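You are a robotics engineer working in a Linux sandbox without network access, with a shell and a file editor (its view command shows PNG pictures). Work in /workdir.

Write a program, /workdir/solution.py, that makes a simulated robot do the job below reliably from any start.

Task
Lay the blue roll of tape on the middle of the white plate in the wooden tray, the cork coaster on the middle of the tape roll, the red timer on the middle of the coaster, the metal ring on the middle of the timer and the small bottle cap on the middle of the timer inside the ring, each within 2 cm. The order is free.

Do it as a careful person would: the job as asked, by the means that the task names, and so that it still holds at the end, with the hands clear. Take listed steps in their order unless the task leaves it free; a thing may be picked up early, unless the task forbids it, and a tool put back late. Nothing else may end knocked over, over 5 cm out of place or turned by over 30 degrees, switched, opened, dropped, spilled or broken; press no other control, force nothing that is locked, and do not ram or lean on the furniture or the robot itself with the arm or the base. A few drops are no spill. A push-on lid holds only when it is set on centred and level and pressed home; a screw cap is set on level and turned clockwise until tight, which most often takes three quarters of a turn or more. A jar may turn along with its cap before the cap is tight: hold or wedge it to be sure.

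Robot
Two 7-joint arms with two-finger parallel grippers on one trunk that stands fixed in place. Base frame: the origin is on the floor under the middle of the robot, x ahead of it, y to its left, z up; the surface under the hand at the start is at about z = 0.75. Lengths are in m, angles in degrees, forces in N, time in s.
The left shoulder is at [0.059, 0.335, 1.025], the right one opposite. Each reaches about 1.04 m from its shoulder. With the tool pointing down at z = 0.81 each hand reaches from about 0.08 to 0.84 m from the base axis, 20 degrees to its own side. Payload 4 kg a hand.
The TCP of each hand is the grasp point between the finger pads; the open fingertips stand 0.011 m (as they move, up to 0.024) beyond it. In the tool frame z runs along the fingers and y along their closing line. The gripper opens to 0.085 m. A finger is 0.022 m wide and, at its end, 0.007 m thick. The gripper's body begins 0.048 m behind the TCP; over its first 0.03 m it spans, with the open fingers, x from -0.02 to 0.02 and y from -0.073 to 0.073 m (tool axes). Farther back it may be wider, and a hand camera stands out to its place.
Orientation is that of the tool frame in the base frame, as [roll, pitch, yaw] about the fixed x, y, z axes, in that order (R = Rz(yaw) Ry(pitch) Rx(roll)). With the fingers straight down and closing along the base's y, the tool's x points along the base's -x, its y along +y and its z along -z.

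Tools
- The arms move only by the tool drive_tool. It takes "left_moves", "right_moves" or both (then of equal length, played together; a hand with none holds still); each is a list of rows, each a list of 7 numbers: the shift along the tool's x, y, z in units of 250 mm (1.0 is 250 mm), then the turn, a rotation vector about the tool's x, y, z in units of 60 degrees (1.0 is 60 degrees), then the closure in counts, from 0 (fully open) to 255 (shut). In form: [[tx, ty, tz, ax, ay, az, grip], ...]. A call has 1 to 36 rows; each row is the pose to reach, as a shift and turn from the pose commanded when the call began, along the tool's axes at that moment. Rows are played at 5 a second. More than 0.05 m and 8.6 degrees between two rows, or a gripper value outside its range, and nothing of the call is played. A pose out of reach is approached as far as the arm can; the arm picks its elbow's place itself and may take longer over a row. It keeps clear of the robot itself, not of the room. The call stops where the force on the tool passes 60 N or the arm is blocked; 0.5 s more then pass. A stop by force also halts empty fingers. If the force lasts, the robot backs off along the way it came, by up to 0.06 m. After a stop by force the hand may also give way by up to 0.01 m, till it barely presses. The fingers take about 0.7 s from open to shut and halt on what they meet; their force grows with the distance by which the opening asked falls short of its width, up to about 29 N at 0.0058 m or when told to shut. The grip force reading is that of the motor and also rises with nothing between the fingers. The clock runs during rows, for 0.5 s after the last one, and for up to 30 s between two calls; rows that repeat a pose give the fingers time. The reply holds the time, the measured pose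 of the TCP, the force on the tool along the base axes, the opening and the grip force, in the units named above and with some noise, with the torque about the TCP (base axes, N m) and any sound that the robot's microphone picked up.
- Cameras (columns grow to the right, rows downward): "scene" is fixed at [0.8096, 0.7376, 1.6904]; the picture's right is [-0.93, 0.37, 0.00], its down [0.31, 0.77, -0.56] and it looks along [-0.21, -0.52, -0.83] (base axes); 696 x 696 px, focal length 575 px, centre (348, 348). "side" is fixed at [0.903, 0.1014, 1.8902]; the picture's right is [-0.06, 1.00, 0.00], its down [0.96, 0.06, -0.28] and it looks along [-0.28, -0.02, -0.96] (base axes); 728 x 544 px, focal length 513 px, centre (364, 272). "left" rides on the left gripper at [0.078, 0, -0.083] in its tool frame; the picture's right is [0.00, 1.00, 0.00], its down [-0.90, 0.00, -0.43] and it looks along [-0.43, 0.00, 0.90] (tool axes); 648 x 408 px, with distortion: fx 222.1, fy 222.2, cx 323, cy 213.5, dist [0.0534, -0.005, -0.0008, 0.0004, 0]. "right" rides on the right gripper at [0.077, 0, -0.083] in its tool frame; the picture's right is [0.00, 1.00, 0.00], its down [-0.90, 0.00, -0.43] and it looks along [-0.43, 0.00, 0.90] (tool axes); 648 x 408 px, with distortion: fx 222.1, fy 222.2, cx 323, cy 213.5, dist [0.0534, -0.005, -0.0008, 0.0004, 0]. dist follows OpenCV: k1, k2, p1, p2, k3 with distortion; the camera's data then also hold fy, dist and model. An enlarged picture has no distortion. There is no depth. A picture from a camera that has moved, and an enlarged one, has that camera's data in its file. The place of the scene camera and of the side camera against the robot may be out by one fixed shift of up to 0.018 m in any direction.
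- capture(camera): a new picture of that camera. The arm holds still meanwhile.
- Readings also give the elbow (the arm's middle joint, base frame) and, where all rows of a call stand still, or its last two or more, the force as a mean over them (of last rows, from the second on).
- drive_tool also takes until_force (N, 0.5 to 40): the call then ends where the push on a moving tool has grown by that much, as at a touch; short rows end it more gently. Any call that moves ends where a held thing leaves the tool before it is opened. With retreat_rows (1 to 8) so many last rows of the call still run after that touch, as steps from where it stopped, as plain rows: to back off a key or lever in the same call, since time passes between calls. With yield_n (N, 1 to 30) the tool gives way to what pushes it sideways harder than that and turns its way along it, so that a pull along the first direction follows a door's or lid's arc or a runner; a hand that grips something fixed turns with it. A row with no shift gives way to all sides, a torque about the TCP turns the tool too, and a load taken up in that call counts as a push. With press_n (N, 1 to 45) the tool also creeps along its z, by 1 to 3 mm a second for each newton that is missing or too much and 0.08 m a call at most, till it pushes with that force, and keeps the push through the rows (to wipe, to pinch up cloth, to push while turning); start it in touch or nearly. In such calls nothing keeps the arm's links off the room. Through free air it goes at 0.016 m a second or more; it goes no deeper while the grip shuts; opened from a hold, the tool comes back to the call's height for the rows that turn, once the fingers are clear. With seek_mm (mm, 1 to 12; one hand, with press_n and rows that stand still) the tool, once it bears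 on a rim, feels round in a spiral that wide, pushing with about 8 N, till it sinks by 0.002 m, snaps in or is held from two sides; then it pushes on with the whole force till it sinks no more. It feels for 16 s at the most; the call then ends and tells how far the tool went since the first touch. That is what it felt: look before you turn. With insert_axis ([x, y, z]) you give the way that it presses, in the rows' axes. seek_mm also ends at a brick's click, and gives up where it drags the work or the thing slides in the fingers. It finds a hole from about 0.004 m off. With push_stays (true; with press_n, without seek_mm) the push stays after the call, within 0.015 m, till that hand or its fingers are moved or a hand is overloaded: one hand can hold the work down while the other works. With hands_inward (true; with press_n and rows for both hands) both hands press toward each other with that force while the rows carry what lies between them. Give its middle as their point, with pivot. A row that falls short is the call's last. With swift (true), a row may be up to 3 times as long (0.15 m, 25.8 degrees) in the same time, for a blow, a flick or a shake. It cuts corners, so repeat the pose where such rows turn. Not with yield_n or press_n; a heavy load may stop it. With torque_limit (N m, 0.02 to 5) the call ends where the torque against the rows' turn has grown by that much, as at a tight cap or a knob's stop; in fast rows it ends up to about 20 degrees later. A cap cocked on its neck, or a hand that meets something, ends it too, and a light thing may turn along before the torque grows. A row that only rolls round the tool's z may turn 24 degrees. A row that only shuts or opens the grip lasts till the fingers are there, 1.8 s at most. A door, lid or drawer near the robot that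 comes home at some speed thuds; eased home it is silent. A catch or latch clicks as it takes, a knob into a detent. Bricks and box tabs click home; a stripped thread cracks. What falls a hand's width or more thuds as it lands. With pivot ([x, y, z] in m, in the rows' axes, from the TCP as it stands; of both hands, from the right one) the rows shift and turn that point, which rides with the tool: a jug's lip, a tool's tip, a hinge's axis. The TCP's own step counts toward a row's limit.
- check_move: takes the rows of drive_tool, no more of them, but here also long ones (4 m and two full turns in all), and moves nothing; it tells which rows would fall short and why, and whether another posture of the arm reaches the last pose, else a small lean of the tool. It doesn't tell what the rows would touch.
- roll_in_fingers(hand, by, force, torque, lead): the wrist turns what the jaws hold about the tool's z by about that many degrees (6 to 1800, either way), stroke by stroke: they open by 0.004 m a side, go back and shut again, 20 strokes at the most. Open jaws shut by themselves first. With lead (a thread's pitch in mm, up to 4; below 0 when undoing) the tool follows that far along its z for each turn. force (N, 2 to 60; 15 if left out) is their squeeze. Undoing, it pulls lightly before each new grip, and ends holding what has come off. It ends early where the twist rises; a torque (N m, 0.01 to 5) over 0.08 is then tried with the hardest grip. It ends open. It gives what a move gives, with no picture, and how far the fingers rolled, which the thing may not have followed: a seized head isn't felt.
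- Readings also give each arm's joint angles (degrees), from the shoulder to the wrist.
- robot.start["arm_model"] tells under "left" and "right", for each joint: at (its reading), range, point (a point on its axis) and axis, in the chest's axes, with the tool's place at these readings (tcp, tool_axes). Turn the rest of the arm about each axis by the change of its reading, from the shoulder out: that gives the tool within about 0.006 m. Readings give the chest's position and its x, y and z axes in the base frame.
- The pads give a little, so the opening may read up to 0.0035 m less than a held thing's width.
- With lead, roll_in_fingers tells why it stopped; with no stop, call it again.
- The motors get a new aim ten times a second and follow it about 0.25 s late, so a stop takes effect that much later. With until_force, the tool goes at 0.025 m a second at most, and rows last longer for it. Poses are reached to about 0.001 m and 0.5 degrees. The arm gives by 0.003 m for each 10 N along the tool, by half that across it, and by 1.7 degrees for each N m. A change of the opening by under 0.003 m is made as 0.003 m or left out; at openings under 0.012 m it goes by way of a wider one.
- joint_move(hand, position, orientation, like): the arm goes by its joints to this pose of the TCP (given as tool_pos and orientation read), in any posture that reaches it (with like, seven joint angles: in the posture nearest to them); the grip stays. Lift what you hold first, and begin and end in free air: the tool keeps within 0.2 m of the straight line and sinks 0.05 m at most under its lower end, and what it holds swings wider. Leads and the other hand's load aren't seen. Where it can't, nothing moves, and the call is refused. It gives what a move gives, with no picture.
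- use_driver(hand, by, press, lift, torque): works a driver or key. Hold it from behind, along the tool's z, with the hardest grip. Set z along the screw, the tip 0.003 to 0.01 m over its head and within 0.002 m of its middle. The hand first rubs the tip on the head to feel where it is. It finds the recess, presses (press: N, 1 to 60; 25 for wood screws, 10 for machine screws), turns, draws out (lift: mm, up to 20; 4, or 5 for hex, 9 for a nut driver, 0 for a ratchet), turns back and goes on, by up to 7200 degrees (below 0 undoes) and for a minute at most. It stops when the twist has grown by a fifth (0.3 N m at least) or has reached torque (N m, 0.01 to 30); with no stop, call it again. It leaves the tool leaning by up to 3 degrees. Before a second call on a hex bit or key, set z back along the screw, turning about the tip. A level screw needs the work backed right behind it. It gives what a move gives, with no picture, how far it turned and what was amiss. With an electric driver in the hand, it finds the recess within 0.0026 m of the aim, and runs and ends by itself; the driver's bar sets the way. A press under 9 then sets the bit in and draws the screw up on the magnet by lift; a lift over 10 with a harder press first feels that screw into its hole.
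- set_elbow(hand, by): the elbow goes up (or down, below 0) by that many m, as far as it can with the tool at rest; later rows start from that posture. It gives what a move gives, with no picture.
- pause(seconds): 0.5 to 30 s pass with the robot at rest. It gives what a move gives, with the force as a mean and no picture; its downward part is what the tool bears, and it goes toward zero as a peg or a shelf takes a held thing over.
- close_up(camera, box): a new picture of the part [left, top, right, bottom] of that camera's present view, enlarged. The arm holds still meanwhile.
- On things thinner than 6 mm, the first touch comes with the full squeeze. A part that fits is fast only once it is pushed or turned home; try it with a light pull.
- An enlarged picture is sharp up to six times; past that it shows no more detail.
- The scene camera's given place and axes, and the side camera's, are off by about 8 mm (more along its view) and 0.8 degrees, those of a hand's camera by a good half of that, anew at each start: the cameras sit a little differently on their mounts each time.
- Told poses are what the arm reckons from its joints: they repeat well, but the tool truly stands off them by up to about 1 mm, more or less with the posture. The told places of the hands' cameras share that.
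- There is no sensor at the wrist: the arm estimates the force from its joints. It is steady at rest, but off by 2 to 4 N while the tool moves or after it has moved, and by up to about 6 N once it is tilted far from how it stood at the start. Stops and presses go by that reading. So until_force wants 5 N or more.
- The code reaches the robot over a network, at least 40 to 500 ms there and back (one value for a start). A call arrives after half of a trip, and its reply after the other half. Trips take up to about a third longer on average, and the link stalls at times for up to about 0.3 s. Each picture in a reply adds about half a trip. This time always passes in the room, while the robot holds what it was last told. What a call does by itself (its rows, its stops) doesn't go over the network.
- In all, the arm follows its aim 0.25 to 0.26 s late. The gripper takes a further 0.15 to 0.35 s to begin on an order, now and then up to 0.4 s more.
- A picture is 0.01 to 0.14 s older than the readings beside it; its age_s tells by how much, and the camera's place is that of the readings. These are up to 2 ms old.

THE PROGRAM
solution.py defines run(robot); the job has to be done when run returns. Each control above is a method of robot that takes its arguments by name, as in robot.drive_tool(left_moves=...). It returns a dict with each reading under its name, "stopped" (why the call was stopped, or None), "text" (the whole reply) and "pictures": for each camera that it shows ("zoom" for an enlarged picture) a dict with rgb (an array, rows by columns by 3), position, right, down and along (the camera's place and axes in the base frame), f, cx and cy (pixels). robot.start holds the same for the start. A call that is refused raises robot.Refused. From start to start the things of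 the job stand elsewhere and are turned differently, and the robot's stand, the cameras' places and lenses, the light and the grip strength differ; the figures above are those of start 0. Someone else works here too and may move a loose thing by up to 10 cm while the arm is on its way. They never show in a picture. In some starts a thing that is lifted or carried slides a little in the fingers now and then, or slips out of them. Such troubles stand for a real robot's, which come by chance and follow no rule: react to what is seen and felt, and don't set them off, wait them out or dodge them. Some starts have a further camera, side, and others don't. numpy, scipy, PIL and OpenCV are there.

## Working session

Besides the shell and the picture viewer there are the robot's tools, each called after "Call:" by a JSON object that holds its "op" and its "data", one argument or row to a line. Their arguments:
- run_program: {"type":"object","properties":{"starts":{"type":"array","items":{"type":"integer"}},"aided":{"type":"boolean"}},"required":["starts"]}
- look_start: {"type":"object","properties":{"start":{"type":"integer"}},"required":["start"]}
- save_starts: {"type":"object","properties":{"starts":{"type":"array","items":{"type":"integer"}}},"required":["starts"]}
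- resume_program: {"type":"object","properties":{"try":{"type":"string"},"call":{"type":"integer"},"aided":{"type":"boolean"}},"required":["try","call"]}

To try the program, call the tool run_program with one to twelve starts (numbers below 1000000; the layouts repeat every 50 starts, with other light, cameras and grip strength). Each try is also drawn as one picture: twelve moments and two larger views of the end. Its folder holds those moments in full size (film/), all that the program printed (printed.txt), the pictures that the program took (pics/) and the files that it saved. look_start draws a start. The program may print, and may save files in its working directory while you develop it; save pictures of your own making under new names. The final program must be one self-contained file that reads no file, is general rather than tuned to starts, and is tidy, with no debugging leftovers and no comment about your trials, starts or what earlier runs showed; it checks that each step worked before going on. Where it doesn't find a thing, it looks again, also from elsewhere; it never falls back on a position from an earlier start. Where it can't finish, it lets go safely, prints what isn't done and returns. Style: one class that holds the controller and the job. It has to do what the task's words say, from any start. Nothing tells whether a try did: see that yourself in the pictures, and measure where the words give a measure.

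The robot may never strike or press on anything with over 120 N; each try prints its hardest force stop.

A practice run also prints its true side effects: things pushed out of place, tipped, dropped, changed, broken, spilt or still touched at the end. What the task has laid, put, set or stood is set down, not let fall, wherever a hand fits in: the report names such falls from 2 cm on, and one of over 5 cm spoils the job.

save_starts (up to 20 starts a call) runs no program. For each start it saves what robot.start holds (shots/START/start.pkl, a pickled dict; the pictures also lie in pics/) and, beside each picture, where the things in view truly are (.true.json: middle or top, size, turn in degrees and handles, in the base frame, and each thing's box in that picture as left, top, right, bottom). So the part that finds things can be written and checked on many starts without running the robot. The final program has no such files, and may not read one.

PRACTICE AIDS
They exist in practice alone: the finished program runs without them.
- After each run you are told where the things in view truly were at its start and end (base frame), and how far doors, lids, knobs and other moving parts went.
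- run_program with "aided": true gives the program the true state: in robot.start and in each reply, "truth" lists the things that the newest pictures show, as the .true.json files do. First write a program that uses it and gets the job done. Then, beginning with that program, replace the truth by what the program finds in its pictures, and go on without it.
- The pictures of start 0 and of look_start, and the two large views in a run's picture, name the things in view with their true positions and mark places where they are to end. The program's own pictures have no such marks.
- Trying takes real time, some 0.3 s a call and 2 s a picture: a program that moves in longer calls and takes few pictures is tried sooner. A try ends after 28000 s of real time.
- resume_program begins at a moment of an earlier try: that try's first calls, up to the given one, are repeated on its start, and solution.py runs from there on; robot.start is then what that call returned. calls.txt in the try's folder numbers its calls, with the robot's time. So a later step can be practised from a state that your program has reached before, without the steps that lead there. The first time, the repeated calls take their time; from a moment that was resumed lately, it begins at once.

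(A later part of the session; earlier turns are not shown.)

```bash
cd /workdir; ls; ls runs | tail -20; wc -l dev/main.py; for s in 13 24 37; do echo "=== $s"; ls runs/010_start$s | head -30; done
```

```text
dev
pics
runs
shots
solution.py
start0
006_start0
007_start0
008_start1
008_start14
008_start17
008_start2
008_start5
008_start9
009_start17
009_start21
009_start22
009_start9
010_start1
010_start13
010_start14
010_start24
010_start32
010_start37
010_start6
010_start8
968 dev/main.py
=== 13
calls.txt
film
film.png
log.txt
pics
printed.txt
solution.py
v001.pkl
v002.pkl
v003.pkl
v004.pkl
v005.pkl
v006.pkl
v007.pkl
v008.pkl
v009.pkl
v010.pkl
v011.pkl
v012.pkl
v013.pkl
v014.pkl
v015.pkl
v016.pkl
v017.pkl
v018.pkl
v019.pkl
v020.pkl
v021.pkl
v022.pkl
v023.pkl
=== 24
calls.txt
film
film.png
log.txt
pics
printed.txt
solution.py
v001.pkl
v002.pkl
v003.pkl
v004.pkl
v005.pkl
v006.pkl
v007.pkl
v008.pkl
v009.pkl
v010.pkl
v011.pkl
v012.pkl
v013.pkl
v014.pkl
v015.pkl
v016.pkl
v017.pkl
v018.pkl
v019.pkl
v020.pkl
v021.pkl
v022.pkl
v023.pkl
=== 37
calls.txt
film
film.png
log.txt
pics
printed.txt
solution.py
v001.pkl
v002.pkl
v003.pkl
v004.pkl
v005.pkl
v006.pkl
v007.pkl
v008.pkl
v009.pkl
v010.pkl
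v011.pkl
v012.pkl
v013.pkl
v014.pkl
v015.pkl
v016.pkl
v017.pkl
v018.pkl
v019.pkl
v020.pkl
v021.pkl
v022.pkl
v023.pkl
```

```bash
cd /workdir; sed -n 1,420p dev/main.py
```

```text
"""Stacks the tape roll, coaster, timer, cap and ring on the middle of the plate in the tray.

Every thing is round, so it is found by matching its outline in the pictures of the hand
cameras, which are first calibrated on the plate. One hand carries the tape, timer, cap and
ring. The coaster is wider than a gripper opens, so both hands pinch it between the backs of
their fingers. The stack is looked over after every step, and what isn't right is done again.

A thing's place ("spot") is the middle of its underside, in the base frame.
"""
from collections import namedtuple
from itertools import product

import cv2
import numpy as np
from scipy.optimize import least_squares
from scipy.spatial.transform import Rotation

UP = np.array([0.0, 0.0, 1.0])
TABLE = 0.75
TABLE_MIDDLE = np.array([0.6, 0.0, TABLE])
TABLE_SPAN = np.array([0.4, 0.8])
TRAY_HALF = np.array([0.155, 0.23])
TRAY_FLOOR, TRAY_RIM, TRAY_TOP = TABLE + 0.009, TABLE + 0.05, TABLE + 0.062
PLATE_FLOOR = 0.006

SIDES = {'left': 1, 'right': -1}
OPEN = 0.0853
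WRIST = 0.3095                               # from the TCP back to the middle of the wrist
REACH = (0.29, 0.712)                        # from the shoulder to the middle of the wrist
CAMERA = np.array([0.078, 0.0, -0.083])      # in the tool frame
SIGHT = np.array([-0.259, 0.0, 0.966])       # a line of sight that passes clear of the fingers
READY_JOINTS = [-17, 20, 0, 85, 0, 75, 0]
TRAVEL_HEIGHT = TABLE + 0.2
HOVER = 0.1

# outline: (radius, height) of the level circles whose hull shows in the thing's tint, the main one first.
# depth: how far inward from that circle the tint must hold.
# slack: how far off the middle of its support the thing may lie before it is laid again.
Thing = namedtuple('Thing', 'radius height tint outline depth support slack')
THINGS = {
    'plate': Thing(0.100, 0.020, 'pale', [(0.100, 0.020)], 0.025, None, None),
    'tape': Thing(0.056, 0.025, 'blue', [(0.056, 0.025), (0.056, 0.0)], 0.009, 'plate', 0.009),
    'coaster': Thing(0.050, 0.006, 'tan', [(0.050, 0.006), (0.050, 0.003)], 0.022, 'tape', 0.009),
    'timer': Thing(0.031, 0.0625, 'red', [(0.0305, 0.048), (0.0275, 0.057), (0.02, 0.0625)], 0.01, 'coaster', 0.01),
    'cap': Thing(0.016, 0.013, 'blue', [(0.0155, 0.012), (0.0155, 0.005)], 0.01, 'timer', 0.005),
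    'ring': Thing(0.023, 0.028, 'rim', [(0.021, 0.028)], 0.003, 'timer', 0.009),
}
ORDER = list(THINGS)

# width: between the pads; opening: on the way in and out; tip: the fingertips' height over the
# thing's underside; aside: of the TCP from the thing's axis; lean: the one liked best. The small
# things are held leaning, which puts the camera straight over them.
Jaws = namedtuple('Jaws', 'width opening tip aside lean')
JAWS = {
    'tape': Jaws(0.018, 0.040, 0.004, 0.047, 10),
    'coaster': Jaws(OPEN, OPEN, 0.0008, 0.0996, 15),
    'timer': Jaws(0.062, OPEN, 0.010, 0.0, 10),
    'cap': Jaws(0.032, 0.056, 0.002, 0.0, 30),
    'ring': Jaws(0.046, 0.070, 0.005, 0.0, 30),
}
SPREAD, PINCH = 0.01, -0.004                 # of each hand from the coaster's edge
SLIDE_OPENING = 0.02

# hands: to which side of the thing each hand stands; pick, place: headings in degrees.
Grip = namedtuple('Grip', 'name hands lean pick place')


class Setback(Exception):
    """A step didn't work out; the job goes on from what is seen next."""


# ---------------------------------------------------------------- geometry

def rays(count):
    angles = np.arange(count) * 2 * np.pi / count
    return np.column_stack([np.cos(angles), np.sin(angles), np.zeros(count)])


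def apart(a, b):
    """The level distance between two places."""
    return np.linalg.norm((a - b)[..., :2], axis=-1)


def at_height(spot, z):
    return np.array([spot[0], spot[1], z])


def stance(heading, lean):
    """Tool axes with the fingers down, leaning ahead along the heading, and the camera in front."""
    return Rotation.from_euler('yz', [-lean, heading], degrees=True).as_matrix() * [1, -1, -1]


def fingertip(width):
    """How far the fingertips stand beyond the TCP at this opening."""
    return np.interp(width, [0.0184, 0.0354, 0.0452, 0.0653, OPEN], [0.024, 0.0227, 0.0213, 0.0174, 0.0106])


def loft(front, back):
    """Points that fill the solid between two rectangles, each given as (x range, y range, z)."""
    ends = [list(product(np.linspace(*xs, 4), np.linspace(*ys, 4), [z])) for xs, ys, z in (front, back)]
    return np.vstack(np.linspace(*ends, 5))


def gripper_parts(width):
    """The convex parts of the fingers and the palm, in the tool frame."""
    tip, half = fingertip(width), width / 2
    pad = loft(((-0.011, 0.011), (half, half + 0.007), tip), ((-0.012, 0.012), (half, half + 0.012), tip - 0.036))
    link = loft(((-0.015, 0.015), (half, half + 0.016), tip - 0.038),
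                ((-0.02, 0.02), (0.008, 0.056 + 0.2 * width), -0.066))
    palm = loft(((-0.026, 0.026), (-0.03, 0.03), -0.056), ((-0.04, 0.04), (-0.04, 0.04), -0.085))
    return [pad, link, pad * [1, -1, 1], link * [1, -1, 1], palm]


def hand_points(width):
    """Points that fill the whole hand, in the tool frame."""
    boxes = [((-0.02, 0.02), (-0.073, 0.073), -0.048, -0.078), ((0.064, 0.1), (-0.014, 0.014), -0.076, -0.11),
             ((-0.065, -0.04), (-0.02, 0.02), -0.068, -0.12), ((-0.046, 0.046), (-0.046, 0.046), -0.09, -0.16)]
    return np.vstack(gripper_parts(width) + [loft((xs, ys, a), (xs, ys, b)) for xs, ys, a, b in boxes])


def solid(thing, spot):
    """Points around the thing standing at spot."""
    return np.vstack([spot + (thing.radius + 0.002) * rays(16) + z * UP for z in np.linspace(0, thing.height, 5)])


def hold(grip, spot, heading, gap=SPREAD):
    """The pose of each hand for a thing at spot. The gap counts only where two hands pinch it."""
    jaws, axes, ahead = JAWS[grip.name], stance(heading, grip.lean), stance(heading, 0)[:, 0]
    if len(grip.hands) == 2:
        behind, aside = np.interp(grip.lean, [0, 15], [0.011, 0.003]), jaws.aside + gap
    else:
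        behind, aside = np.interp(grip.lean, [0, 40], [0.011, 0.003]), jaws.aside
    lowest_corner = spot - behind * ahead + jaws.tip * UP
    middle = lowest_corner + axes @ [0.011, 0, -fingertip(jaws.width)]
    return {hand: (middle - side * aside * axes[:, 1], axes) for hand, side in grip.hands.items()}


def course(start, end, arch):
    """The poses of the hands as a function of the share of the way; two hands turn about their middle."""
    middles = [np.mean([poses[hand][0] for hand in end], axis=0) for poses in (start, end)]

    def poses_at(share):
        poses = {}
        for hand in end:
            (p0, axes0), (p1, axes1) = start[hand], end[hand]
            turn = Rotation.from_matrix(axes0.T @ axes1).as_rotvec()
            axes = axes0 @ Rotation.from_rotvec(share * turn).as_matrix()
            offset = (1 - share) * (p0 - middles[0]) @ axes0 + share * (p1 - middles[1]) @ axes1
            middle = (1 - share) * middles[0] + share * middles[1] + 4 * share * (1 - share) * arch * UP
            poses[hand] = middle + axes @ offset, axes
        return poses
    return poses_at


def difference(pose, other):
    """The shift (m) and the turn (degrees) from one pose to another, along the first one's axes."""
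    return (other[0] - pose[0]) @ pose[1], Rotation.from_matrix(pose[1].T @ other[1]).as_rotvec(degrees=True)


# ---------------------------------------------------------------- vision

# Colour measures, scaled so that a thing lies above 1 and stands out from its ground by 1 or more.
TINTS = {
    'blue': lambda r, g, b: (b - r) / (r + g + b + 30) / 0.15,
    'red': lambda r, g, b: ((r - g) / (r + g + b + 30) - 0.12) / 0.12,
    'tan': lambda r, g, b: np.log1p(np.maximum(np.minimum(r, 1.45 * g) - 0.75 * b, 0) / 25) / 0.5,
    'pale': lambda r, g, b: np.log1p(b / 20) / 0.5,
    'rim': lambda r, g, b: np.log1p(np.minimum(np.minimum(r, g), b) / 10) / 0.2,
}


def project(view, points):
    """The pixel columns and rows of points in the base frame."""
    local = (points - view['position']) @ view['axes']
    depth = np.maximum(local[..., 2], 1e-3)
    x, y = local[..., 0] / depth, local[..., 1] / depth
    k1, k2, p1, p2, k3 = view.get('dist', np.zeros(5))
    r2 = np.minimum(x * x + y * y, 6)
    gain = 1 + r2 * (k1 + r2 * (k2 + r2 * k3))
    x, y = x * gain + 2 * p1 * x * y + p2 * (r2 + 2 * x * x), y * gain + p1 * (r2 + 2 * y * y) + 2 * p2 * x * y
    return view['cx'] - 0.5 + view['f'] * x, view['cy'] - 0.5 + view.get('fy', view['f']) * y


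def tinted(view, tint, z):
    """The view with an image of the tint, blanked where the view's known solids hide the height z."""
    image = TINTS[tint](*cv2.split(cv2.GaussianBlur(view['rgb'].astype(np.float32), (0, 0), 0.6)))
    for part in view['hidden']:
        over = part[part[:, 2] > z - 0.005]
        if len(over):
            cv2.fillConvexPoly(image, cv2.convexHull(np.column_stack(project(view, over)).astype(np.int32)), np.nan)
    return dict(view, image=image)


def sample(view, points):
    """What a tinted view shows at a 2-D array of points; NaN where they are hidden or out of view."""
    columns, rows = project(view, points)
    return cv2.remap(view['image'], columns.astype(np.float32), rows.astype(np.float32),
                     cv2.INTER_LINEAR, borderValue=np.nan)


def level_grid(centre, counts, step):
    xs, ys = (np.arange(-count, count + 1) * step for count in counts)
    return centre + np.stack(np.broadcast_arrays(xs[:, None], ys, 0), axis=-1)


def scan(view, thing, centre, span):
    """The best match of the thing's outline within span of centre, at that level: its score and spot."""
    view = tinted(view, thing.tint, centre[2] + thing.outline[0][1])
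    step, band = (0.001, 0.003) if thing.tint == 'rim' else (0.002, max(0.004, thing.radius ** 2))
    counts, pad = (np.ones(2) * span / step).astype(int), int((thing.radius + band) / step) + 2
    grid = level_grid(centre, counts + pad, step)
    layers = [(radius, sample(view, grid + height * UP)) for radius, height in thing.outline]

    def along(ray, offset):
        shifts = [(pad + np.round(ray * (radius + offset) / step).astype(int), layer) for radius, layer in layers]
        return [layer[i:i + 2 * counts[0] + 1, j:j + 2 * counts[1] + 1] for (i, j, _), layer in shifts]

    total = seen = 0
    for ray in rays(24):
        inside, outside = along(ray, -band)[0], np.min(along(ray, band), axis=0)
        if thing.tint == 'rim':
            rim = along(ray, 0)[0]
            contrast = (np.clip(rim - inside, -1, 1) + np.clip(rim - outside, -0.3, 1)) / 2
        else:
            contrast = np.clip(np.minimum(inside, along(ray, -thing.depth)[0]) - np.maximum(outside, 0), 0, 1)
        total, seen = total + np.nan_to_num(contrast), seen + np.isfinite(contrast)
    score = cv2.GaussianBlur(total / np.maximum(seen, 14), (0, 0), 0.7)
    best = np.unravel_index(score.argmax(), score.shape)
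    return score[best], grid[pad:, pad:][best]


def trace(view, thing, spot, reach):
    """Seeks the thing's edge across the outline that it would have at spot.

    Gives, for each ray in view, the expected point, the ray, how far out the edge lies and whether it is clear.
    """
    ways, step = rays(90), 0.0003
    radii, heights = np.array(thing.outline).T
    sight = spot - view['position']
    outermost = np.argmax(((ways @ sight)[:, None] + radii) / -(sight[2] + heights), axis=1)
    expected = spot + ways * radii[outermost, None] + UP * heights[outermost, None]
    lag = int(max(1.5 * np.linalg.norm(sight) / view['f'], 0.0012) / step)
    offsets = np.arange(-int(reach / step) - lag, int(reach / step) + lag + 1) * step
    profile = sample(view, expected[:, None] + ways[:, None] * offsets[:, None])
    seen = np.isfinite(profile).all(axis=1)
    inner, middle, outer = profile[seen, :-2 * lag], profile[seen, lag:-lag], profile[seen, 2 * lag:]
    response = middle - (inner + outer) / 2 if thing.tint == 'rim' else (inner - outer) * (inner > 0)
    strength = response.max(axis=1)
    weight = np.maximum(response - 0.7 * strength[:, None], 1e-9)
    weight *= np.abs(np.arange(weight.shape[1]) - response.argmax(axis=1)[:, None]) <= lag
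    return expected[seen], ways[seen], weight @ offsets[lag:-lag] / weight.sum(axis=1), strength > 0.4


def fit(view, thing, spot):
    """Fits the outline to the edge near spot.

    Gives the better spot, the share of the outline that fits, the error in its radius and the edge's points.
    """
    view = tinted(view, thing.tint, spot[2] + thing.outline[0][1])
    spot, grown = spot.copy(), 0.0
    for reach in (0.006, 0.004, 0.002):
        sized = thing._replace(outline=[(radius + grown, height) for radius, height in thing.outline])
        points, ways, offsets, clear = trace(view, sized, spot, reach)
        slopes, change = ways + UP, np.zeros(3)
        for limit in np.linspace(1.5 * reach, reach / 2, 6):
            weight = clear * np.maximum(1 - ((offsets - slopes @ change) / limit) ** 2, 0) ** 2
            change = np.linalg.solve(slopes.T * weight @ slopes + np.diag([0.1, 0.1, 5]), slopes.T * weight @ offsets)
        spot[:2] += change[:2]
        grown += change[2]
    good = weight > 0
    return spot, good.sum() / max(len(good), 45), grown, (points + ways * offsets[:, None])[good]


def fit_tray(view, plate):
    """The middle and the axes of the tray around the plate."""
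    edges = [(side * TRAY_HALF[k] * np.eye(3)[k] + along * TRAY_HALF[1 - k] * np.eye(3)[1 - k], side * np.eye(3)[k])
             for k, side, along in product((0, 1), (-1, 1), np.linspace(-0.9, 0.9, 10))]
    points, outward = np.array(edges).transpose(1, 0, 2)
    view, middle, yaw = tinted(view, 'tan', TRAY_RIM), at_height(plate, TRAY_RIM), 0
    for count, step, turns in ((7, 0.018, np.arange(-90, 90, 6)), (5, 0.003, np.arange(-5, 6))):
        middles, matches = level_grid(middle, (count, count), step).reshape(-1, 1, 3), []
        for turn in yaw + turns:
            axes = Rotation.from_euler('z', turn, degrees=True).as_matrix()
            inside, outside = (middles + (points + sign * (step + 0.002) * outward) @ axes.T for sign in (-1, 1))
            ground = np.minimum(sample(view, outside), sample(view, outside - (TRAY_RIM - TABLE) * UP))
            score = np.nansum(np.clip(sample(view, inside) - ground, 0, 1), axis=1)
            matches.append((score.max(), turn, middles[score.argmax(), 0]))
        _, yaw, middle = max(matches, key=lambda match: match[0])
    return middle, Rotation.from_euler('z', yaw, degrees=True).as_matrix()


def fit_mount(sightings, plate):
    """How a camera sits off its told place (shift and turn, in its own axes), from views of the plate's rim.

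    Gives that, the plate's spot and how far the rim's points are left off on average.
    """
    radius, height = THINGS['plate'].outline[0]
    likely = np.array([0.004, 0.004, 0.008, 0.008, 0.008, 0.008])

    def residuals(x):
        parts = [x[:6] / likely]
        for view, points in sightings:
            sights = (points - view['position']) @ view['axes']
            eye, axes = mounted(view, x[:6])
            ways = sights @ axes.T
            rim = eye + ways * ((plate[2] + height - eye[2]) / ways[:, 2:])
            parts.append((apart(rim[:, :2], x[6:]) - radius) / 0.002)
        return np.concatenate(parts)

    result = least_squares(residuals, np.r_[np.zeros(6), plate[:2]], x_scale=0.005)
    return result.x[:6], at_height(result.x[6:], plate[2]), 0.002 * np.abs(result.fun[6:]).mean()


def mounted(view, mount):
    """The place and the axes of a camera that sits off the view's by mount."""
    return view['position'] + view['axes'] @ mount[:3], view['axes'] @ Rotation.from_rotvec(mount[3:]).as_matrix()


def is_bare(view, spot, radius):
    """Whether the table around spot is in view and shows nothing lying on it."""
    count = int(radius / 0.004)
    patch = sample(tinted(view, 'pale', TABLE), level_grid(spot, (count, count), 0.004))
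    return bool(np.abs(patch - cv2.GaussianBlur(patch, (0, 0), 3)).max() < 0.7)


# ---------------------------------------------------------------- the robot and the job

class Stacker:
    def __init__(self, robot):
        self.robot = robot
        self.reading = dict(robot.start)
        self.aim = {hand: self.pose(hand) for hand in SIDES}
        self.opening = dict.fromkeys(SIDES, OPEN)
        self.mount = {hand: np.zeros(6) for hand in SIDES}
        self.shoulder = {hand: np.add(robot.start['chest position'], robot.start['arm_model'][hand]['point'][1])
                         for hand in SIDES}
        self.busy = set()           # the hands that are away from their rest
        self.held = None            # the grip on the thing that is being carried
        self.at = {}                # where the things were last seen
        self.stack = ['plate']      # what lies on the stack, from the bottom up
        self.cap_inside = False     # whether the cap was seen inside the ring
        self.tray = None            # its middle and its axes
        self.tray_in_doubt = False
        self.ground = []            # points known to be on the table
        self.tried = []             # the grips tried so far, each with the spot where it was tried

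    # ------------------------------------------------------------ moving

    def pose(self, hand):
        angles = self.reading[hand + '_orientation']
        return np.array(self.reading[hand + '_tool_pos']), Rotation.from_euler('xyz', angles, degrees=True).as_matrix()

    def rows(self, path):
        """The arguments of drive_tool that lead through a list of poses."""
        moves = {}
        for hand in path[0]:
            closure = int(round(np.clip((OPEN - self.opening[hand]) * 3000, 0, 255)))
            steps = [difference(self.aim[hand], poses[hand]) for poses in path]
            moves[hand + '_moves'] = [[*map(float, shift / 0.25), *map(float, turn / 60), closure] for shift, turn in steps]
        return moves

    def stretch(self, poses):
        """By how much the worst of these poses is too far from its shoulder or too near to it."""
        spans = [np.linalg.norm(p - WRIST * axes[:, 2] - self.shoulder[hand]) for hand, (p, axes) in poses.items()]
        return max(max(spans) - REACH[1], REACH[0] - min(spans))

    def move(self, poses, step=0.04, until_force=None):
        """Goes to the poses at up to step a row. With until_force, tells whether a touch ended the move."""
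        for arch in (0, 0.05, 0.1, 0.2, 0):
            way = course(self.aim, poses, arch)
            marks = [way(share) for share in np.linspace(0, 1, 9)]
            if until_force or max(map(self.stretch, marks[1:-1])) < 0.01:
                break
        legs = [difference(a[hand], b[hand]) for a, b in zip(marks, marks[1:]) for hand in poses]
        count = len(marks) * max(max(np.linalg.norm(shift) / step, np.linalg.norm(turn) / 8) for shift, turn in legs)
        shares = np.linspace(0, 1, min(int(count * (1 if until_force else 1.4)) + 2, 36))
        if not until_force:
            shares = shares * shares * (3 - 2 * shares)
        guard = {'until_force': until_force} if until_force else {}
        self.reading.update(self.robot.drive_tool(**self.rows([*map(way, shares[1:]), poses]), **guard))

        errors = [difference(poses[hand], self.pose(hand)) for hand in poses]
        short = any(np.linalg.norm(shift) > 0.007 or np.linalg.norm(turn) > 2.5 for shift, turn in errors)
        stopped = self.reading['stopped']
        if not stopped and not short:
            self.aim.update(course(poses, {hand: self.pose(hand) for hand in poses}, 0)(0.4))
            return False
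        self.aim.update({hand: self.pose(hand) for hand in poses})
        if stopped and until_force and 'left the tool' not in stopped:
            return True
        raise Setback(stopped or 'a pose was out of reach')

    def shift(self, hands, by, **options):
        return self.move({hand: (self.aim[hand][0] + by, self.aim[hand][1]) for hand in hands}, **options)

    def set_jaws(self, hand, opening):
        self.opening[hand] = opening
        self.reading.update(self.robot.drive_tool(**self.rows([{hand: self.aim[hand]}] * 3)))

    def rise(self, hands):
        """Takes the hands straight up, over everything on the table and the stack."""
        missing = TRAVEL_HEIGHT - min(self.aim[hand][0][2] for hand in hands)
        if missing > 0.01:
            self.shift(hands, missing * UP, step=0.03)

    def travel(self, poses, opening=OPEN):
        """Takes empty hands to the poses by a safe way, with the other hand at rest."""
        self.rest(self.busy - set(poses))
        self.busy.update(poses)
        self.rise(poses)
        self.opening.update(dict.fromkeys(poses, opening))
        above = {hand: (at_height(p, max(p[2], TRAVEL_HEIGHT)), axes) for hand, (p, axes) in poses.items()}
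        self.move(above)
        if any(p[2] < TRAVEL_HEIGHT for p, _ in poses.values()):
            self.move(poses, step=0.03)

    def rest_spot(self, hand):
        return np.array([0.4, 0.52 * SIDES[hand], TABLE + 0.28])

    def rest(self, hands):
```

```bash
cd /workdir; sed -n 420,968p dev/main.py
```

```text
    def rest(self, hands):
        if hands:
            self.rise(hands)
            self.move({hand: (self.rest_spot(hand), stance(0, 0)) for hand in hands})
            self.busy = self.busy - set(hands)

    def unfold(self):
        """Brings both arms to rest by their joints, in the posture that the job is done from."""
        waiting = list(SIDES)
        for hand in waiting * 2:
            if hand in waiting:
                try:
                    self.reading.update(self.robot.joint_move(hand=hand, position=self.rest_spot(hand).tolist(),
                                                              orientation=[180, 0, 0], like=READY_JOINTS))
                except self.robot.Refused:
                    continue
                self.aim[hand] = self.pose(hand)
                waiting.remove(hand)
        self.busy = set(waiting)

    def bearing(self, hand, spot):
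        x, y, _ = spot - self.shoulder[hand]
        return np.degrees(np.arctan2(y, x))

    # ------------------------------------------------------------ looking

    def view(self, camera):
        """A new picture; that of a hand's camera is corrected for its mount and knows where the gripper is."""
        self.reading.update(self.robot.capture(camera=camera))
        view = dict(self.reading['pictures'][camera], hidden=[])
        view['axes'] = np.column_stack([view['right'], view['down'], view['along']])
        if camera in SIDES:
            position, axes = self.pose(camera)
            view['position'], view['axes'] = mounted(view, self.mount[camera])
            view['hidden'] = [position + part @ axes.T for part in gripper_parts(self.reading[camera + '_grip_width'])]
        return view

    def look_at(self, spot, distance, hand=None, turn=0):
        """A picture of spot from that far off, as nearly from above as a hand can take it."""
        hands = [hand] if hand else sorted(SIDES, key=lambda h: apart(spot, self.shoulder[h]) - 0.15 * (h in self.busy))
        for hand, lean in product(hands, sorted(range(-20, 65, 5), key=lambda lean: abs(lean - 15))):
            axes = stance(self.bearing(hand, spot) + turn, lean)
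            position = spot - axes @ (CAMERA + distance * SIGHT)
            high = at_height(position, max(position[2], TRAVEL_HEIGHT))
            if max(self.stretch({hand: (p, axes)}) for p in (position, high)) < -0.01:
                self.travel({hand: (position, axes)})
                return self.view(hand)
        raise Setback('a place cannot be looked at')

    def measure(self, view, name, near, span, sure=0.45):
        """Where the view shows the thing within span of near, at that level; None if it doesn't."""
        thing = THINGS[name]
        score, spot = scan(view, thing, near, span)
        spot, share, grown, _ = fit(view, thing, spot)
        pixel = np.linalg.norm(spot - view['position']) / view['f']
        return spot if min(score, share) > sure and abs(grown) < 0.001 + 0.06 * thing.radius + pixel else None

    def level(self, name, spot):
        """The height at which the thing would lie at spot, off the stack."""
        if name == 'plate':
            return TRAY_FLOOR
        outward = apart(spot, self.at['plate']) + THINGS[name].radius / 2
        if outward < THINGS['plate'].radius + THINGS[name].radius / 2:
            return self.at['plate'][2] + np.interp(outward, [0.058, 0.1], [PLATE_FLOOR, THINGS['plate'].height])
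        return TRAY_FLOOR if self.beyond_tray(spot) < 0 else TABLE

    def spy(self, view, name):
        """Where the view shows a thing that isn't on the stack: at its last place, or anywhere nearby."""
        if name in self.at and (spot := self.measure(view, name, self.at[name], 0.012, sure=0.55)) is not None:
            return spot
        others = [solid(THINGS[other], spot) for other, spot in self.at.items() if other not in (name, 'plate')]
        view = dict(view, hidden=view['hidden'] + others)
        low = np.maximum(view['position'][:2] - 0.35, TABLE_MIDDLE[:2] - TABLE_SPAN)
        high = np.minimum(view['position'][:2] + 0.35, TABLE_MIDDLE[:2] + TABLE_SPAN)
        score, spot = scan(view, THINGS[name], at_height((low + high) / 2, TABLE + 0.005), (high - low) / 2)
        if score < 0.5:
            return None
        return self.measure(view, name, at_height(spot, self.level(name, spot)), 0.025, sure=0.7)

    def note(self, view, names):
        for name in names:
            spot = self.spy(view, name)
            if spot is not None:
                self.at[name] = spot

    def leads(self, names):
        """Places worth a look: where a fixed camera seems to show a missing thing, then the whole table."""
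        for camera in [camera for camera in ('side', 'scene') if camera in self.robot.start['pictures']]:
            self.rest(self.busy)
            view = self.view(camera)
            matches = [(name, *scan(view, THINGS[name], TABLE_MIDDLE, TABLE_SPAN)) for name in names if name not in self.at]
            for name, score, spot in sorted(matches, key=lambda match: -match[2][1]):
                if score > 0.3 and name not in self.at:
                    yield spot
        for y, xs in zip((0.5, 0.17, -0.17, -0.5), ((0.4, 0.7), (0.7, 0.4)) * 2):
            yield from (np.array([x, y, TABLE]) for x in xs)

    def search(self, names):
        """Looks around till the things are found."""
        for spot in self.leads(names):
            self.note(self.look_at(spot, 0.38), [name for name in names if name not in self.at])
            if all(name in self.at for name in names):
                return

    def calibrate(self, hand):
        """Works out how the hand's camera sits, from views of the plate at several distances and headings."""
        for _ in range(3):
            self.mount[hand], sightings = np.zeros(6), []
            for distance, turn in ((0.42, 0), (0.24, -45), (0.24, 45), (0.42, 45)):
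                view = self.look_at(self.at['plate'], distance, hand, turn * SIDES[hand])
                spot = self.measure(view, 'plate', self.at['plate'], 0.12)
                if spot is not None:
                    sightings.append((view, fit(view, THINGS['plate'], spot)[3]))
            if len(sightings) >= 3:
                self.mount[hand], self.at['plate'], error = fit_mount(sightings, self.at['plate'])
                if error < 0.0008:
                    return
        raise Setback(f'the {hand} camera could not be calibrated')

    def survey(self):
        self.unfold()
        self.search(['plate'])
        if 'plate' not in self.at:
            raise Setback('the plate was not found')
        for hand in SIDES:
            self.calibrate(hand)
        self.tray = fit_tray(self.view('right'), self.at['plate'])
        self.search(ORDER[1:])
        middle, axes = self.tray
        self.ground = [middle + axes[:, :2] @ (TRAY_HALF * corner) for corner in product((-1, 1), repeat=2)]
        for name, spot in self.at.items():
            self.ground.extend(spot + THINGS[name].radius * rays(12))

    def seat(self, name):
        """The middle of the top of what the thing is to lie on."""
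        support = THINGS[name].support
        return self.at[support] + (PLATE_FLOOR if support == 'plate' else THINGS[support].height) * UP

    def shift_stack(self, by):
        for name in self.stack:
            self.at[name] = self.at[name] + by
        self.tray_in_doubt = True

    def inspect(self):
        """Looks at the stack and brings up to date what lies on it, from its top down."""
        layers = ORDER[:len(self.stack) + 1]
        view = self.look_at(self.seat(layers[-1]) + THINGS[layers[-1]].height * UP, 0.24)
        plate = self.measure(view, 'plate', self.at['plate'], 0.12)
        if plate is not None and apart(plate, self.at['plate']) > 0.006:
            self.shift_stack(plate - self.at['plate'])
        while len(layers) > 1:
            name = layers[-1]
            spot = self.measure(view, name, self.seat(name), THINGS[THINGS[name].support].radius)
            if spot is not None:
                self.at[name] = spot
                break
            if name in self.stack or (name in self.at and apart(self.at[name], self.at['plate']) < 0.03):
                del self.at[name]
            layers.pop()
        self.stack = layers
        if 'ring' in layers:
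            cap = self.measure(view, 'cap', self.at['cap'], 0.012)
            self.cap_inside = cap is not None and apart(cap, self.at['ring']) < 0.006
        if self.tray_in_doubt:
            self.tray = fit_tray(self.look_at(self.at['plate'], 0.42), self.at['plate'])
            self.tray_in_doubt = False

    def lies_well(self, name):
        if name == 'plate':
            return True
        return apart(self.at[name], self.seat(name)) < THINGS[name].slack and (name != 'ring' or self.cap_inside)

    # ------------------------------------------------------------ planning

    def beyond_tray(self, points):
        """How far points lie outside the tray's outer edge, below 0 inside it."""
        middle, axes = self.tray
        over = np.abs(((points - middle) @ axes)[..., :2]) - TRAY_HALF
        return np.linalg.norm(np.maximum(over, 0), axis=-1) + np.minimum(over.max(axis=-1), 0)

    def clearance(self, points, name, floor):
        """The least distance from points, lowered from above, to the tray's walls and to what rises over floor."""
        solids = [(np.abs(self.beyond_tray(points) + 0.01) - 0.01, TRAY_TOP)]
        for other, spot in self.at.items():
            thing = THINGS[other]
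            if other != name and spot[2] + thing.height > floor + 0.002 and (other != 'plate' or floor <= TRAY_FLOOR):
                solids.append((apart(points, spot) - thing.radius, spot[2] + thing.height))
        return min(np.hypot(np.maximum(beside, 0), np.maximum(points[:, 2] - top, 0)).min() for beside, top in solids)

    def headings(self, grip, spot, body):
        """The headings with which the hands can work at spot, each after its cost, the cheapest first."""
        straight = np.mean([self.bearing(hand, spot) for hand in grip.hands])
        options = []
        for turn in range(-60, 61, 10) if len(grip.hands) == 2 else range(-120, 121, 15):
            poses = hold(grip, spot, straight + turn)
            raised = {hand: (at_height(p, TRAVEL_HEIGHT), axes) for hand, (p, axes) in poses.items()}
            stretch = max(self.stretch(poses), self.stretch(raised) - 0.005)
            if stretch < 0:
                room = self.clearance(np.vstack([p + body @ axes.T for p, axes in poses.values()]), grip.name, spot[2])
                if room > 0.005:
                    cost = (turn * len(grip.hands) / 60) ** 2 + max(0.025 - room, 0) / 0.005 + max(stretch + 0.03, 0) / 0.02
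                    options.append((cost, straight + turn))
        return sorted(options)

    def plan(self, name, start, goal):
        """The best grip for taking the thing from start to goal; None if there is none."""
        jaws = JAWS[name]
        body = hand_points(jaws.opening)
        if name == 'coaster':
            choices = [SIDES]
        else:
            choices = [{hand: side} for hand in SIDES for side in ((1, -1) if jaws.aside else (0,))]
        tried = [grip for grip, spot in self.tried if grip.name == name and apart(spot, start) < 0.01]
        options = []
        for hands, lean in product(choices, range(0, 41, 5)):
            grip = Grip(name, hands, lean, 0, 0)
            picks = self.headings(grip, start, body)
            places = self.headings(grip, goal, body)[:1] if picks else []
            for (pick_cost, pick), (place_cost, place) in product(picks, places):
                alike = sum(old.hands == hands and abs(old.pick - pick) < 25 for old in tried)
                across = max(-SIDES[hand] * start[1] for hand in hands)
                cost = pick_cost + place_cost + abs(lean - jaws.lean) / 15 + 2 * alike + max(across, 0) / 0.05
                if abs(pick - place) < 160:
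                    options.append((cost, grip._replace(pick=pick, place=place)))
        return min(options, key=lambda option: option[0])[1] if options else None

    def free_spots(self, name):
        """Spots on the table with room for the thing, the nearest to it first."""
        known = cv2.convexHull(np.float32([point[:2] for point in self.ground]))
        spots = level_grid(TABLE_MIDDLE, (TABLE_SPAN / 0.03).astype(int), 0.03).reshape(-1, 3)
        edge = THINGS[name].radius * rays(16)
        for spot in spots[np.argsort(apart(spots, self.at[name]))]:
            on_table = cv2.pointPolygonTest(known, spot[:2].tolist(), True) > 0.025 and self.beyond_tray(spot) > 0
            if on_table and self.clearance(spot + edge, name, TABLE) > 0.02:
                yield spot

    # ------------------------------------------------------------ handling

    def locate(self, hands, name, near, span):
        """Where the hands' cameras show the thing close to near; None if they don't."""
        spots = [spot for hand in hands if (spot := self.measure(self.view(hand), name, near, span)) is not None]
        return np.mean(spots, axis=0) if spots else None

    def has_moved(self, hands, name):
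        """Looks at the thing and its neighbours; gives how far it is from where it was, or None if it isn't seen."""
        views = [self.view(hand) for hand in hands]
        self.note(views[0], [other for other in self.at if other != name and other not in self.stack])
        spots = [spot for view in views if (spot := self.spy(view, name)) is not None]
        if not spots:
            return None
        before, self.at[name] = self.at[name], np.mean(spots, axis=0)
        return apart(self.at[name], before)

    def hover(self, poses, name, opening):
        """Takes the hands to poses over the thing; tells whether it is still there."""
        self.travel(poses, opening)
        moved = self.has_moved(poses, name)
        if moved is None:
            del self.at[name]
        return moved is not None and moved < 0.01

    def pick(self, grip, goal):
        """Takes hold of the thing; False if that has to be planned anew."""
        name, jaws = grip.name, JAWS[grip.name]
        self.tried.append((grip, self.at[name]))
        if not self.hover(hold(grip, self.at[name] + HOVER * UP, grip.pick), name, jaws.opening):
            return False
        spot = self.at[name]
        route = [hold(grip, place + lift * UP, heading) for place, lift, heading in
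                 ((spot, 0, grip.pick), (spot, HOVER, grip.pick), (goal, 0.05, grip.place), (goal, 0, grip.place))]
        if any(key.endswith('fall short') for key in self.robot.check_move(**self.rows(route))):
            return False
        self.move(route[1], step=0.01)
        if self.move(route[0], step=0.01, until_force=8):
            self.shift(grip.hands, 0.002 * UP)
        if (self.has_moved(grip.hands, name) or 0) > 0.005:
            return False
        if max(self.aim[hand][0][2] - route[0][hand][0][2] for hand in grip.hands) > THINGS[name].height / 2:
            return False
        if name == 'coaster':
            self.move(hold(grip, spot, grip.pick, PINCH), step=0.003)
        else:
            self.set_jaws(*grip.hands, jaws.width - 0.012)
        self.held = grip
        self.check_hold()
        return True

    def check_hold(self):
        """Raises a setback if the fingers don't stand as wide as the held thing."""
        name = self.held.name
        if any(abs(self.reading[hand + '_grip_width'] - JAWS[name].width) > 0.006 for hand in self.held.hands):
            raise Setback(f'the {name} is not in the fingers')

    def carry(self, spot, heading, **options):
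        """Moves the held thing, as it was gripped, to spot."""
        touched = self.move(hold(self.held, spot, heading, PINCH), **options)
        self.check_hold()
        return touched

    def held_at(self, heading):
        """Where the held thing is, if it hasn't shifted in the grip."""
        poses = hold(self.held, np.zeros(3), heading, PINCH)
        return np.mean([self.pose(hand)[0] - poses[hand][0] for hand in poses], axis=0)

    def drift(self, heading):
        """How far the held thing is seen from where the grip should have it."""
        expected = self.held_at(heading)
        spot = self.locate(self.held.hands, self.held.name, expected, 0.012)
        if spot is None and self.held.name == 'coaster':
            self.held = None
            raise Setback('the coaster is not between the hands')
        return np.zeros(3) if spot is None else spot - expected

    def target(self, name):
        """Where the thing is to go on the stack; the ring has to pass over the cap."""
        seat = self.seat(name)
        if name != 'ring':
            return seat
        inward = seat - self.at['cap']
        return self.at['cap'] + inward * min(0.5, 0.001 / max(np.linalg.norm(inward), 1e-6))

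    def see_top(self, hands, span):
        """Measures the top of the stack anew; tells whether it was seen."""
        top = self.stack[-1]
        spot = self.locate(hands, top, self.at[top], span)
        if spot is not None:
            if apart(spot, self.at[top]) > 0.01:
                self.shift_stack(spot - self.at[top])
            self.at[top] = spot
        return spot is not None

    def cruise(self, spot):
        """The height at which a carried thing clears the tray's walls and what stands at spot."""
        tops = [at[2] + THINGS[name].height for name, at in self.at.items()
                if name != self.held.name and apart(at, spot) < 0.2]
        return max(TRAY_TOP, spot[2], *tops) + 0.022

    def bring(self, spot, heading, from_heading):
        """Lifts the held thing and carries it to above spot."""
        here = self.held_at(from_heading)
        if here[2] < self.cruise(here) - 0.005:
            self.carry(at_height(here, self.cruise(here)), from_heading, step=0.02)
        self.carry(at_height(spot, self.cruise(spot)), heading, step=0.025)

    def lower(self, spot, heading):
        """Lowers the held thing onto spot; gives how far above it the touch came, or None without one."""
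        hands = self.held.hands
        if self.held.name == 'coaster':
            if self.carry(spot + 0.0005 * UP, heading, step=0.004, until_force=7):
                self.shift(hands, 0.001 * UP)
            return self.held_at(heading)[2] - spot[2]
        before = 0
        for _ in range(4):
            if not self.carry(spot - 0.007 * UP, heading, step=0.001, until_force=5):
                return None
            early = self.held_at(heading)[2] - spot[2]
            if early < 0.003 or abs(early - before) < 0.0015:
                break
            before = early
            self.shift(hands, 0.003 * UP)
        return early

    def release(self):
        grip, self.held = self.held, None
        if grip.name == 'coaster':
            self.move({hand: (self.aim[hand][0] - side * (SPREAD - PINCH) * self.aim[hand][1][:, 1], self.aim[hand][1])
                       for hand, side in grip.hands.items()}, step=0.003)
        else:
            self.set_jaws(*grip.hands, JAWS[grip.name].opening)
        self.rise(grip.hands)

    def set_down(self, heading, spot=None):
        """Sets the held thing down on spot, or on the stack, and opens only once its support is felt."""
        name, hands = self.held.name, self.held.hands
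        for _ in range(3):
            goal = self.target(name) if spot is None else spot
            if not self.carry(goal + 0.02 * UP, heading, step=0.01, until_force=7):
                drift = self.drift(heading)
                self.carry(goal - drift + 0.02 * UP, heading, step=0.005)
                early = self.lower(goal - drift, heading)
                if early is not None and early < (0.008 if name == 'ring' and spot is None else 0.016):
                    self.at[name] = goal
                    return self.release()
            self.shift(hands, 0.025 * UP, step=0.01)
            if spot is None and not self.see_top(hands, 0.012):
                break
        raise Setback(f'the {name} found no proper support')

    def transfer(self, name, spot=None):
        """Takes the thing to spot on the table, or onto the stack; False if there is no grip for that."""
        for _ in range(6):
            if name not in self.at:
                self.search([name])
            if name not in self.at:
                raise Setback(f'the {name} was not found')
            goal = self.target(name) if spot is None else spot
            grip = self.plan(name, self.at[name], goal)
            if grip is None:
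                return False
            if self.pick(grip, goal):
                break
        else:
            raise Setback(f'the {name} could not be gripped')
        origin = self.at[name]
        try:
            if spot is None:
                self.bring(goal - 0.07 * stance(grip.place, 0)[:, 0], grip.place, grip.pick)
                if not self.see_top(grip.hands, 0.12):
                    raise Setback(f'the {self.stack[-1]} is not where it was')
                self.bring(self.target(name), grip.place, grip.place)
            else:
                self.bring(goal, grip.place, grip.pick)
            self.set_down(grip.place, spot)
        except Setback:
            self.put_back(origin)
            raise
        return True

    def put_back(self, origin):
        """After a setback, returns a thing that is still held to where it came from."""
        if self.held:
            self.check_hold()
            axes = self.aim[next(iter(self.held.hands))][1]
            self.bring(origin, self.held.pick, np.degrees(np.arctan2(axes[0, 1], -axes[1, 1])))
            self.set_down(self.held.pick, origin)

    def let_go(self):
        """Frees the hands wherever they are: lowers what they still hold till it touches, opens and rises."""
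        if self.held:
            hands, width = self.held.hands, JAWS[self.held.name].width
            if all(self.reading[hand + '_grip_width'] > width - 0.006 for hand in hands):
                drop = min(self.aim[hand][0][2] for hand in hands) - TABLE
                self.shift(hands, -drop * UP, step=0.005, until_force=6)
            self.at.pop(self.held.name, None)
            self.release()
        if self.busy:
            self.rise(self.busy)

    def plan_slide(self, start, goal):
        """The hand, its offset from the coaster and its axes for drawing it from start to goal; None if there is none."""
        swept = [p + THINGS['coaster'].radius * rays(16) for p in np.linspace(start, goal, 20)]
        if self.clearance(np.vstack(swept), 'coaster', TABLE) < min(0.008, self.clearance(swept[0], 'coaster', TABLE) - 0.001):
            return None
        body, options = hand_points(SLIDE_OPENING), []
        for hand, lean, heading in product(SIDES, (0, -10, 10, 20), range(-90, 91, 30)):
            axes = stance(heading, lean)
            offset = (THINGS['coaster'].height + 0.011 * abs(axes[2, 0])) * UP - fingertip(SLIDE_OPENING) * axes[:, 2]
            way = np.linspace(start, goal, 8) + offset
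            if max(self.stretch({hand: (p, axes)}) for p in way) < 0:
                room = self.clearance(np.vstack([p + body @ axes.T for p in way]), 'coaster', TABLE)
                cost = abs(lean) / 10 + abs(heading - self.bearing(hand, start)) / 90 + max(0.025 - room, 0) / 0.005
                if room > 0.005:
                    options.append((cost + apart(start, self.shoulder[hand]), hand, offset, axes))
        return min(options, key=lambda option: option[0])[1:] if options else None

    def slide_coaster(self, goal):
        """Draws the coaster along the table under the fingertips; it lags behind them, so this takes several strokes."""
        for _ in range(12):
            start = self.at.get('coaster', goal)
            plan = self.plan_slide(start, goal)
            if apart(start, goal) < 0.012 or plan is None:
                return
            hand, offset, axes = plan
            if not self.hover({hand: (start + offset + HOVER * UP, axes)}, 'coaster', SLIDE_OPENING):
                continue
            stroke = (goal - start) * min(1, 0.07 / apart(start, goal))
            first = self.at['coaster'] + offset - 0.2 * stroke
            if self.move({hand: (first + 0.006 * UP, axes)}, step=0.01, until_force=8):
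                continue
            if (self.has_moved([hand], 'coaster') or 0) < 0.01:
                self.shift([hand], -0.01 * UP, step=0.001, until_force=5)
                path = [{hand: (self.aim[hand][0] + share * stroke, axes)} for share in np.linspace(0, 1, 8)]
                self.reading.update(self.robot.drive_tool(**self.rows(path), press_n=7))
                self.aim[hand] = self.pose(hand)
                self.shift([hand], HOVER * UP)
                self.has_moved([hand], 'coaster')

    def set_aside(self, name, suits):
        """Moves the thing to the nearest free spot that suits; False if there is none."""
        here = self.at[name]
        for spot in filter(suits, self.free_spots(name)):
            if name == 'coaster' and here[2] == TABLE:
                if self.plan_slide(here, spot):
                    self.slide_coaster(spot)
                    return True
            elif self.plan(name, here, spot) and is_bare(self.look_at(spot, 0.35), spot, THINGS[name].radius + 0.01):
                return self.transfer(name, spot)
        return False

    def make_room(self, name):
        """For a thing that cannot be taken to the stack from where it lies: moves it, or else a neighbour."""
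        here, goal = self.at[name], self.target(name)

        def handy(spot):
            return apart(spot, here) > 0.03 and all(self.plan(name, spot + nudge, goal) for nudge in 0.012 * rays(4))

        if self.set_aside(name, handy):
            return
        loose = [other for other in self.at if other != name and other not in self.stack]
        for other in sorted(loose, key=lambda other: apart(self.at[other], here)):
            if apart(self.at[other], here) < 0.25 and self.set_aside(other, lambda spot: apart(spot, here) > 0.25):
                return
        raise Setback(f'there is no way to grip the {name}')

    # ------------------------------------------------------------ the job

    def advance(self):
        """Checks the stack and does the next step; False once it is complete."""
        self.inspect()
        if not self.lies_well(self.stack[-1]):
            if self.stack.pop() == 'ring':
                self.set_aside('ring', lambda spot: True)
                return True
        if self.stack == ORDER:
            return False
        name = ORDER[len(self.stack)]
        if not self.transfer(name):
            self.make_room(name)
        return True

    def attempt(self, step):
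        """Runs a step; after a setback, frees the hands and gives None."""
        try:
            return step()
        except (Setback, self.robot.Refused) as trouble:
            print('Setback:', trouble)
        try:
            self.let_go()
        except (Setback, self.robot.Refused) as trouble:
            print('While letting go:', trouble)
        return None

    def work(self):
        for _ in range(2):
            if not self.ground:
                self.attempt(self.survey)
        setbacks = 0
        for _ in range(24 if self.ground else 0):
            going = self.attempt(self.advance)
            setbacks += going is None
            if going is False or setbacks > 8:
                break
        self.attempt(lambda: self.rest(self.busy))
        undone = [name for name in ORDER if name not in self.stack or not self.lies_well(name)]
        print('Not done: ' + ', '.join(undone) if undone else 'The stack is complete.')


def run(robot):
    Stacker(robot).work()
```

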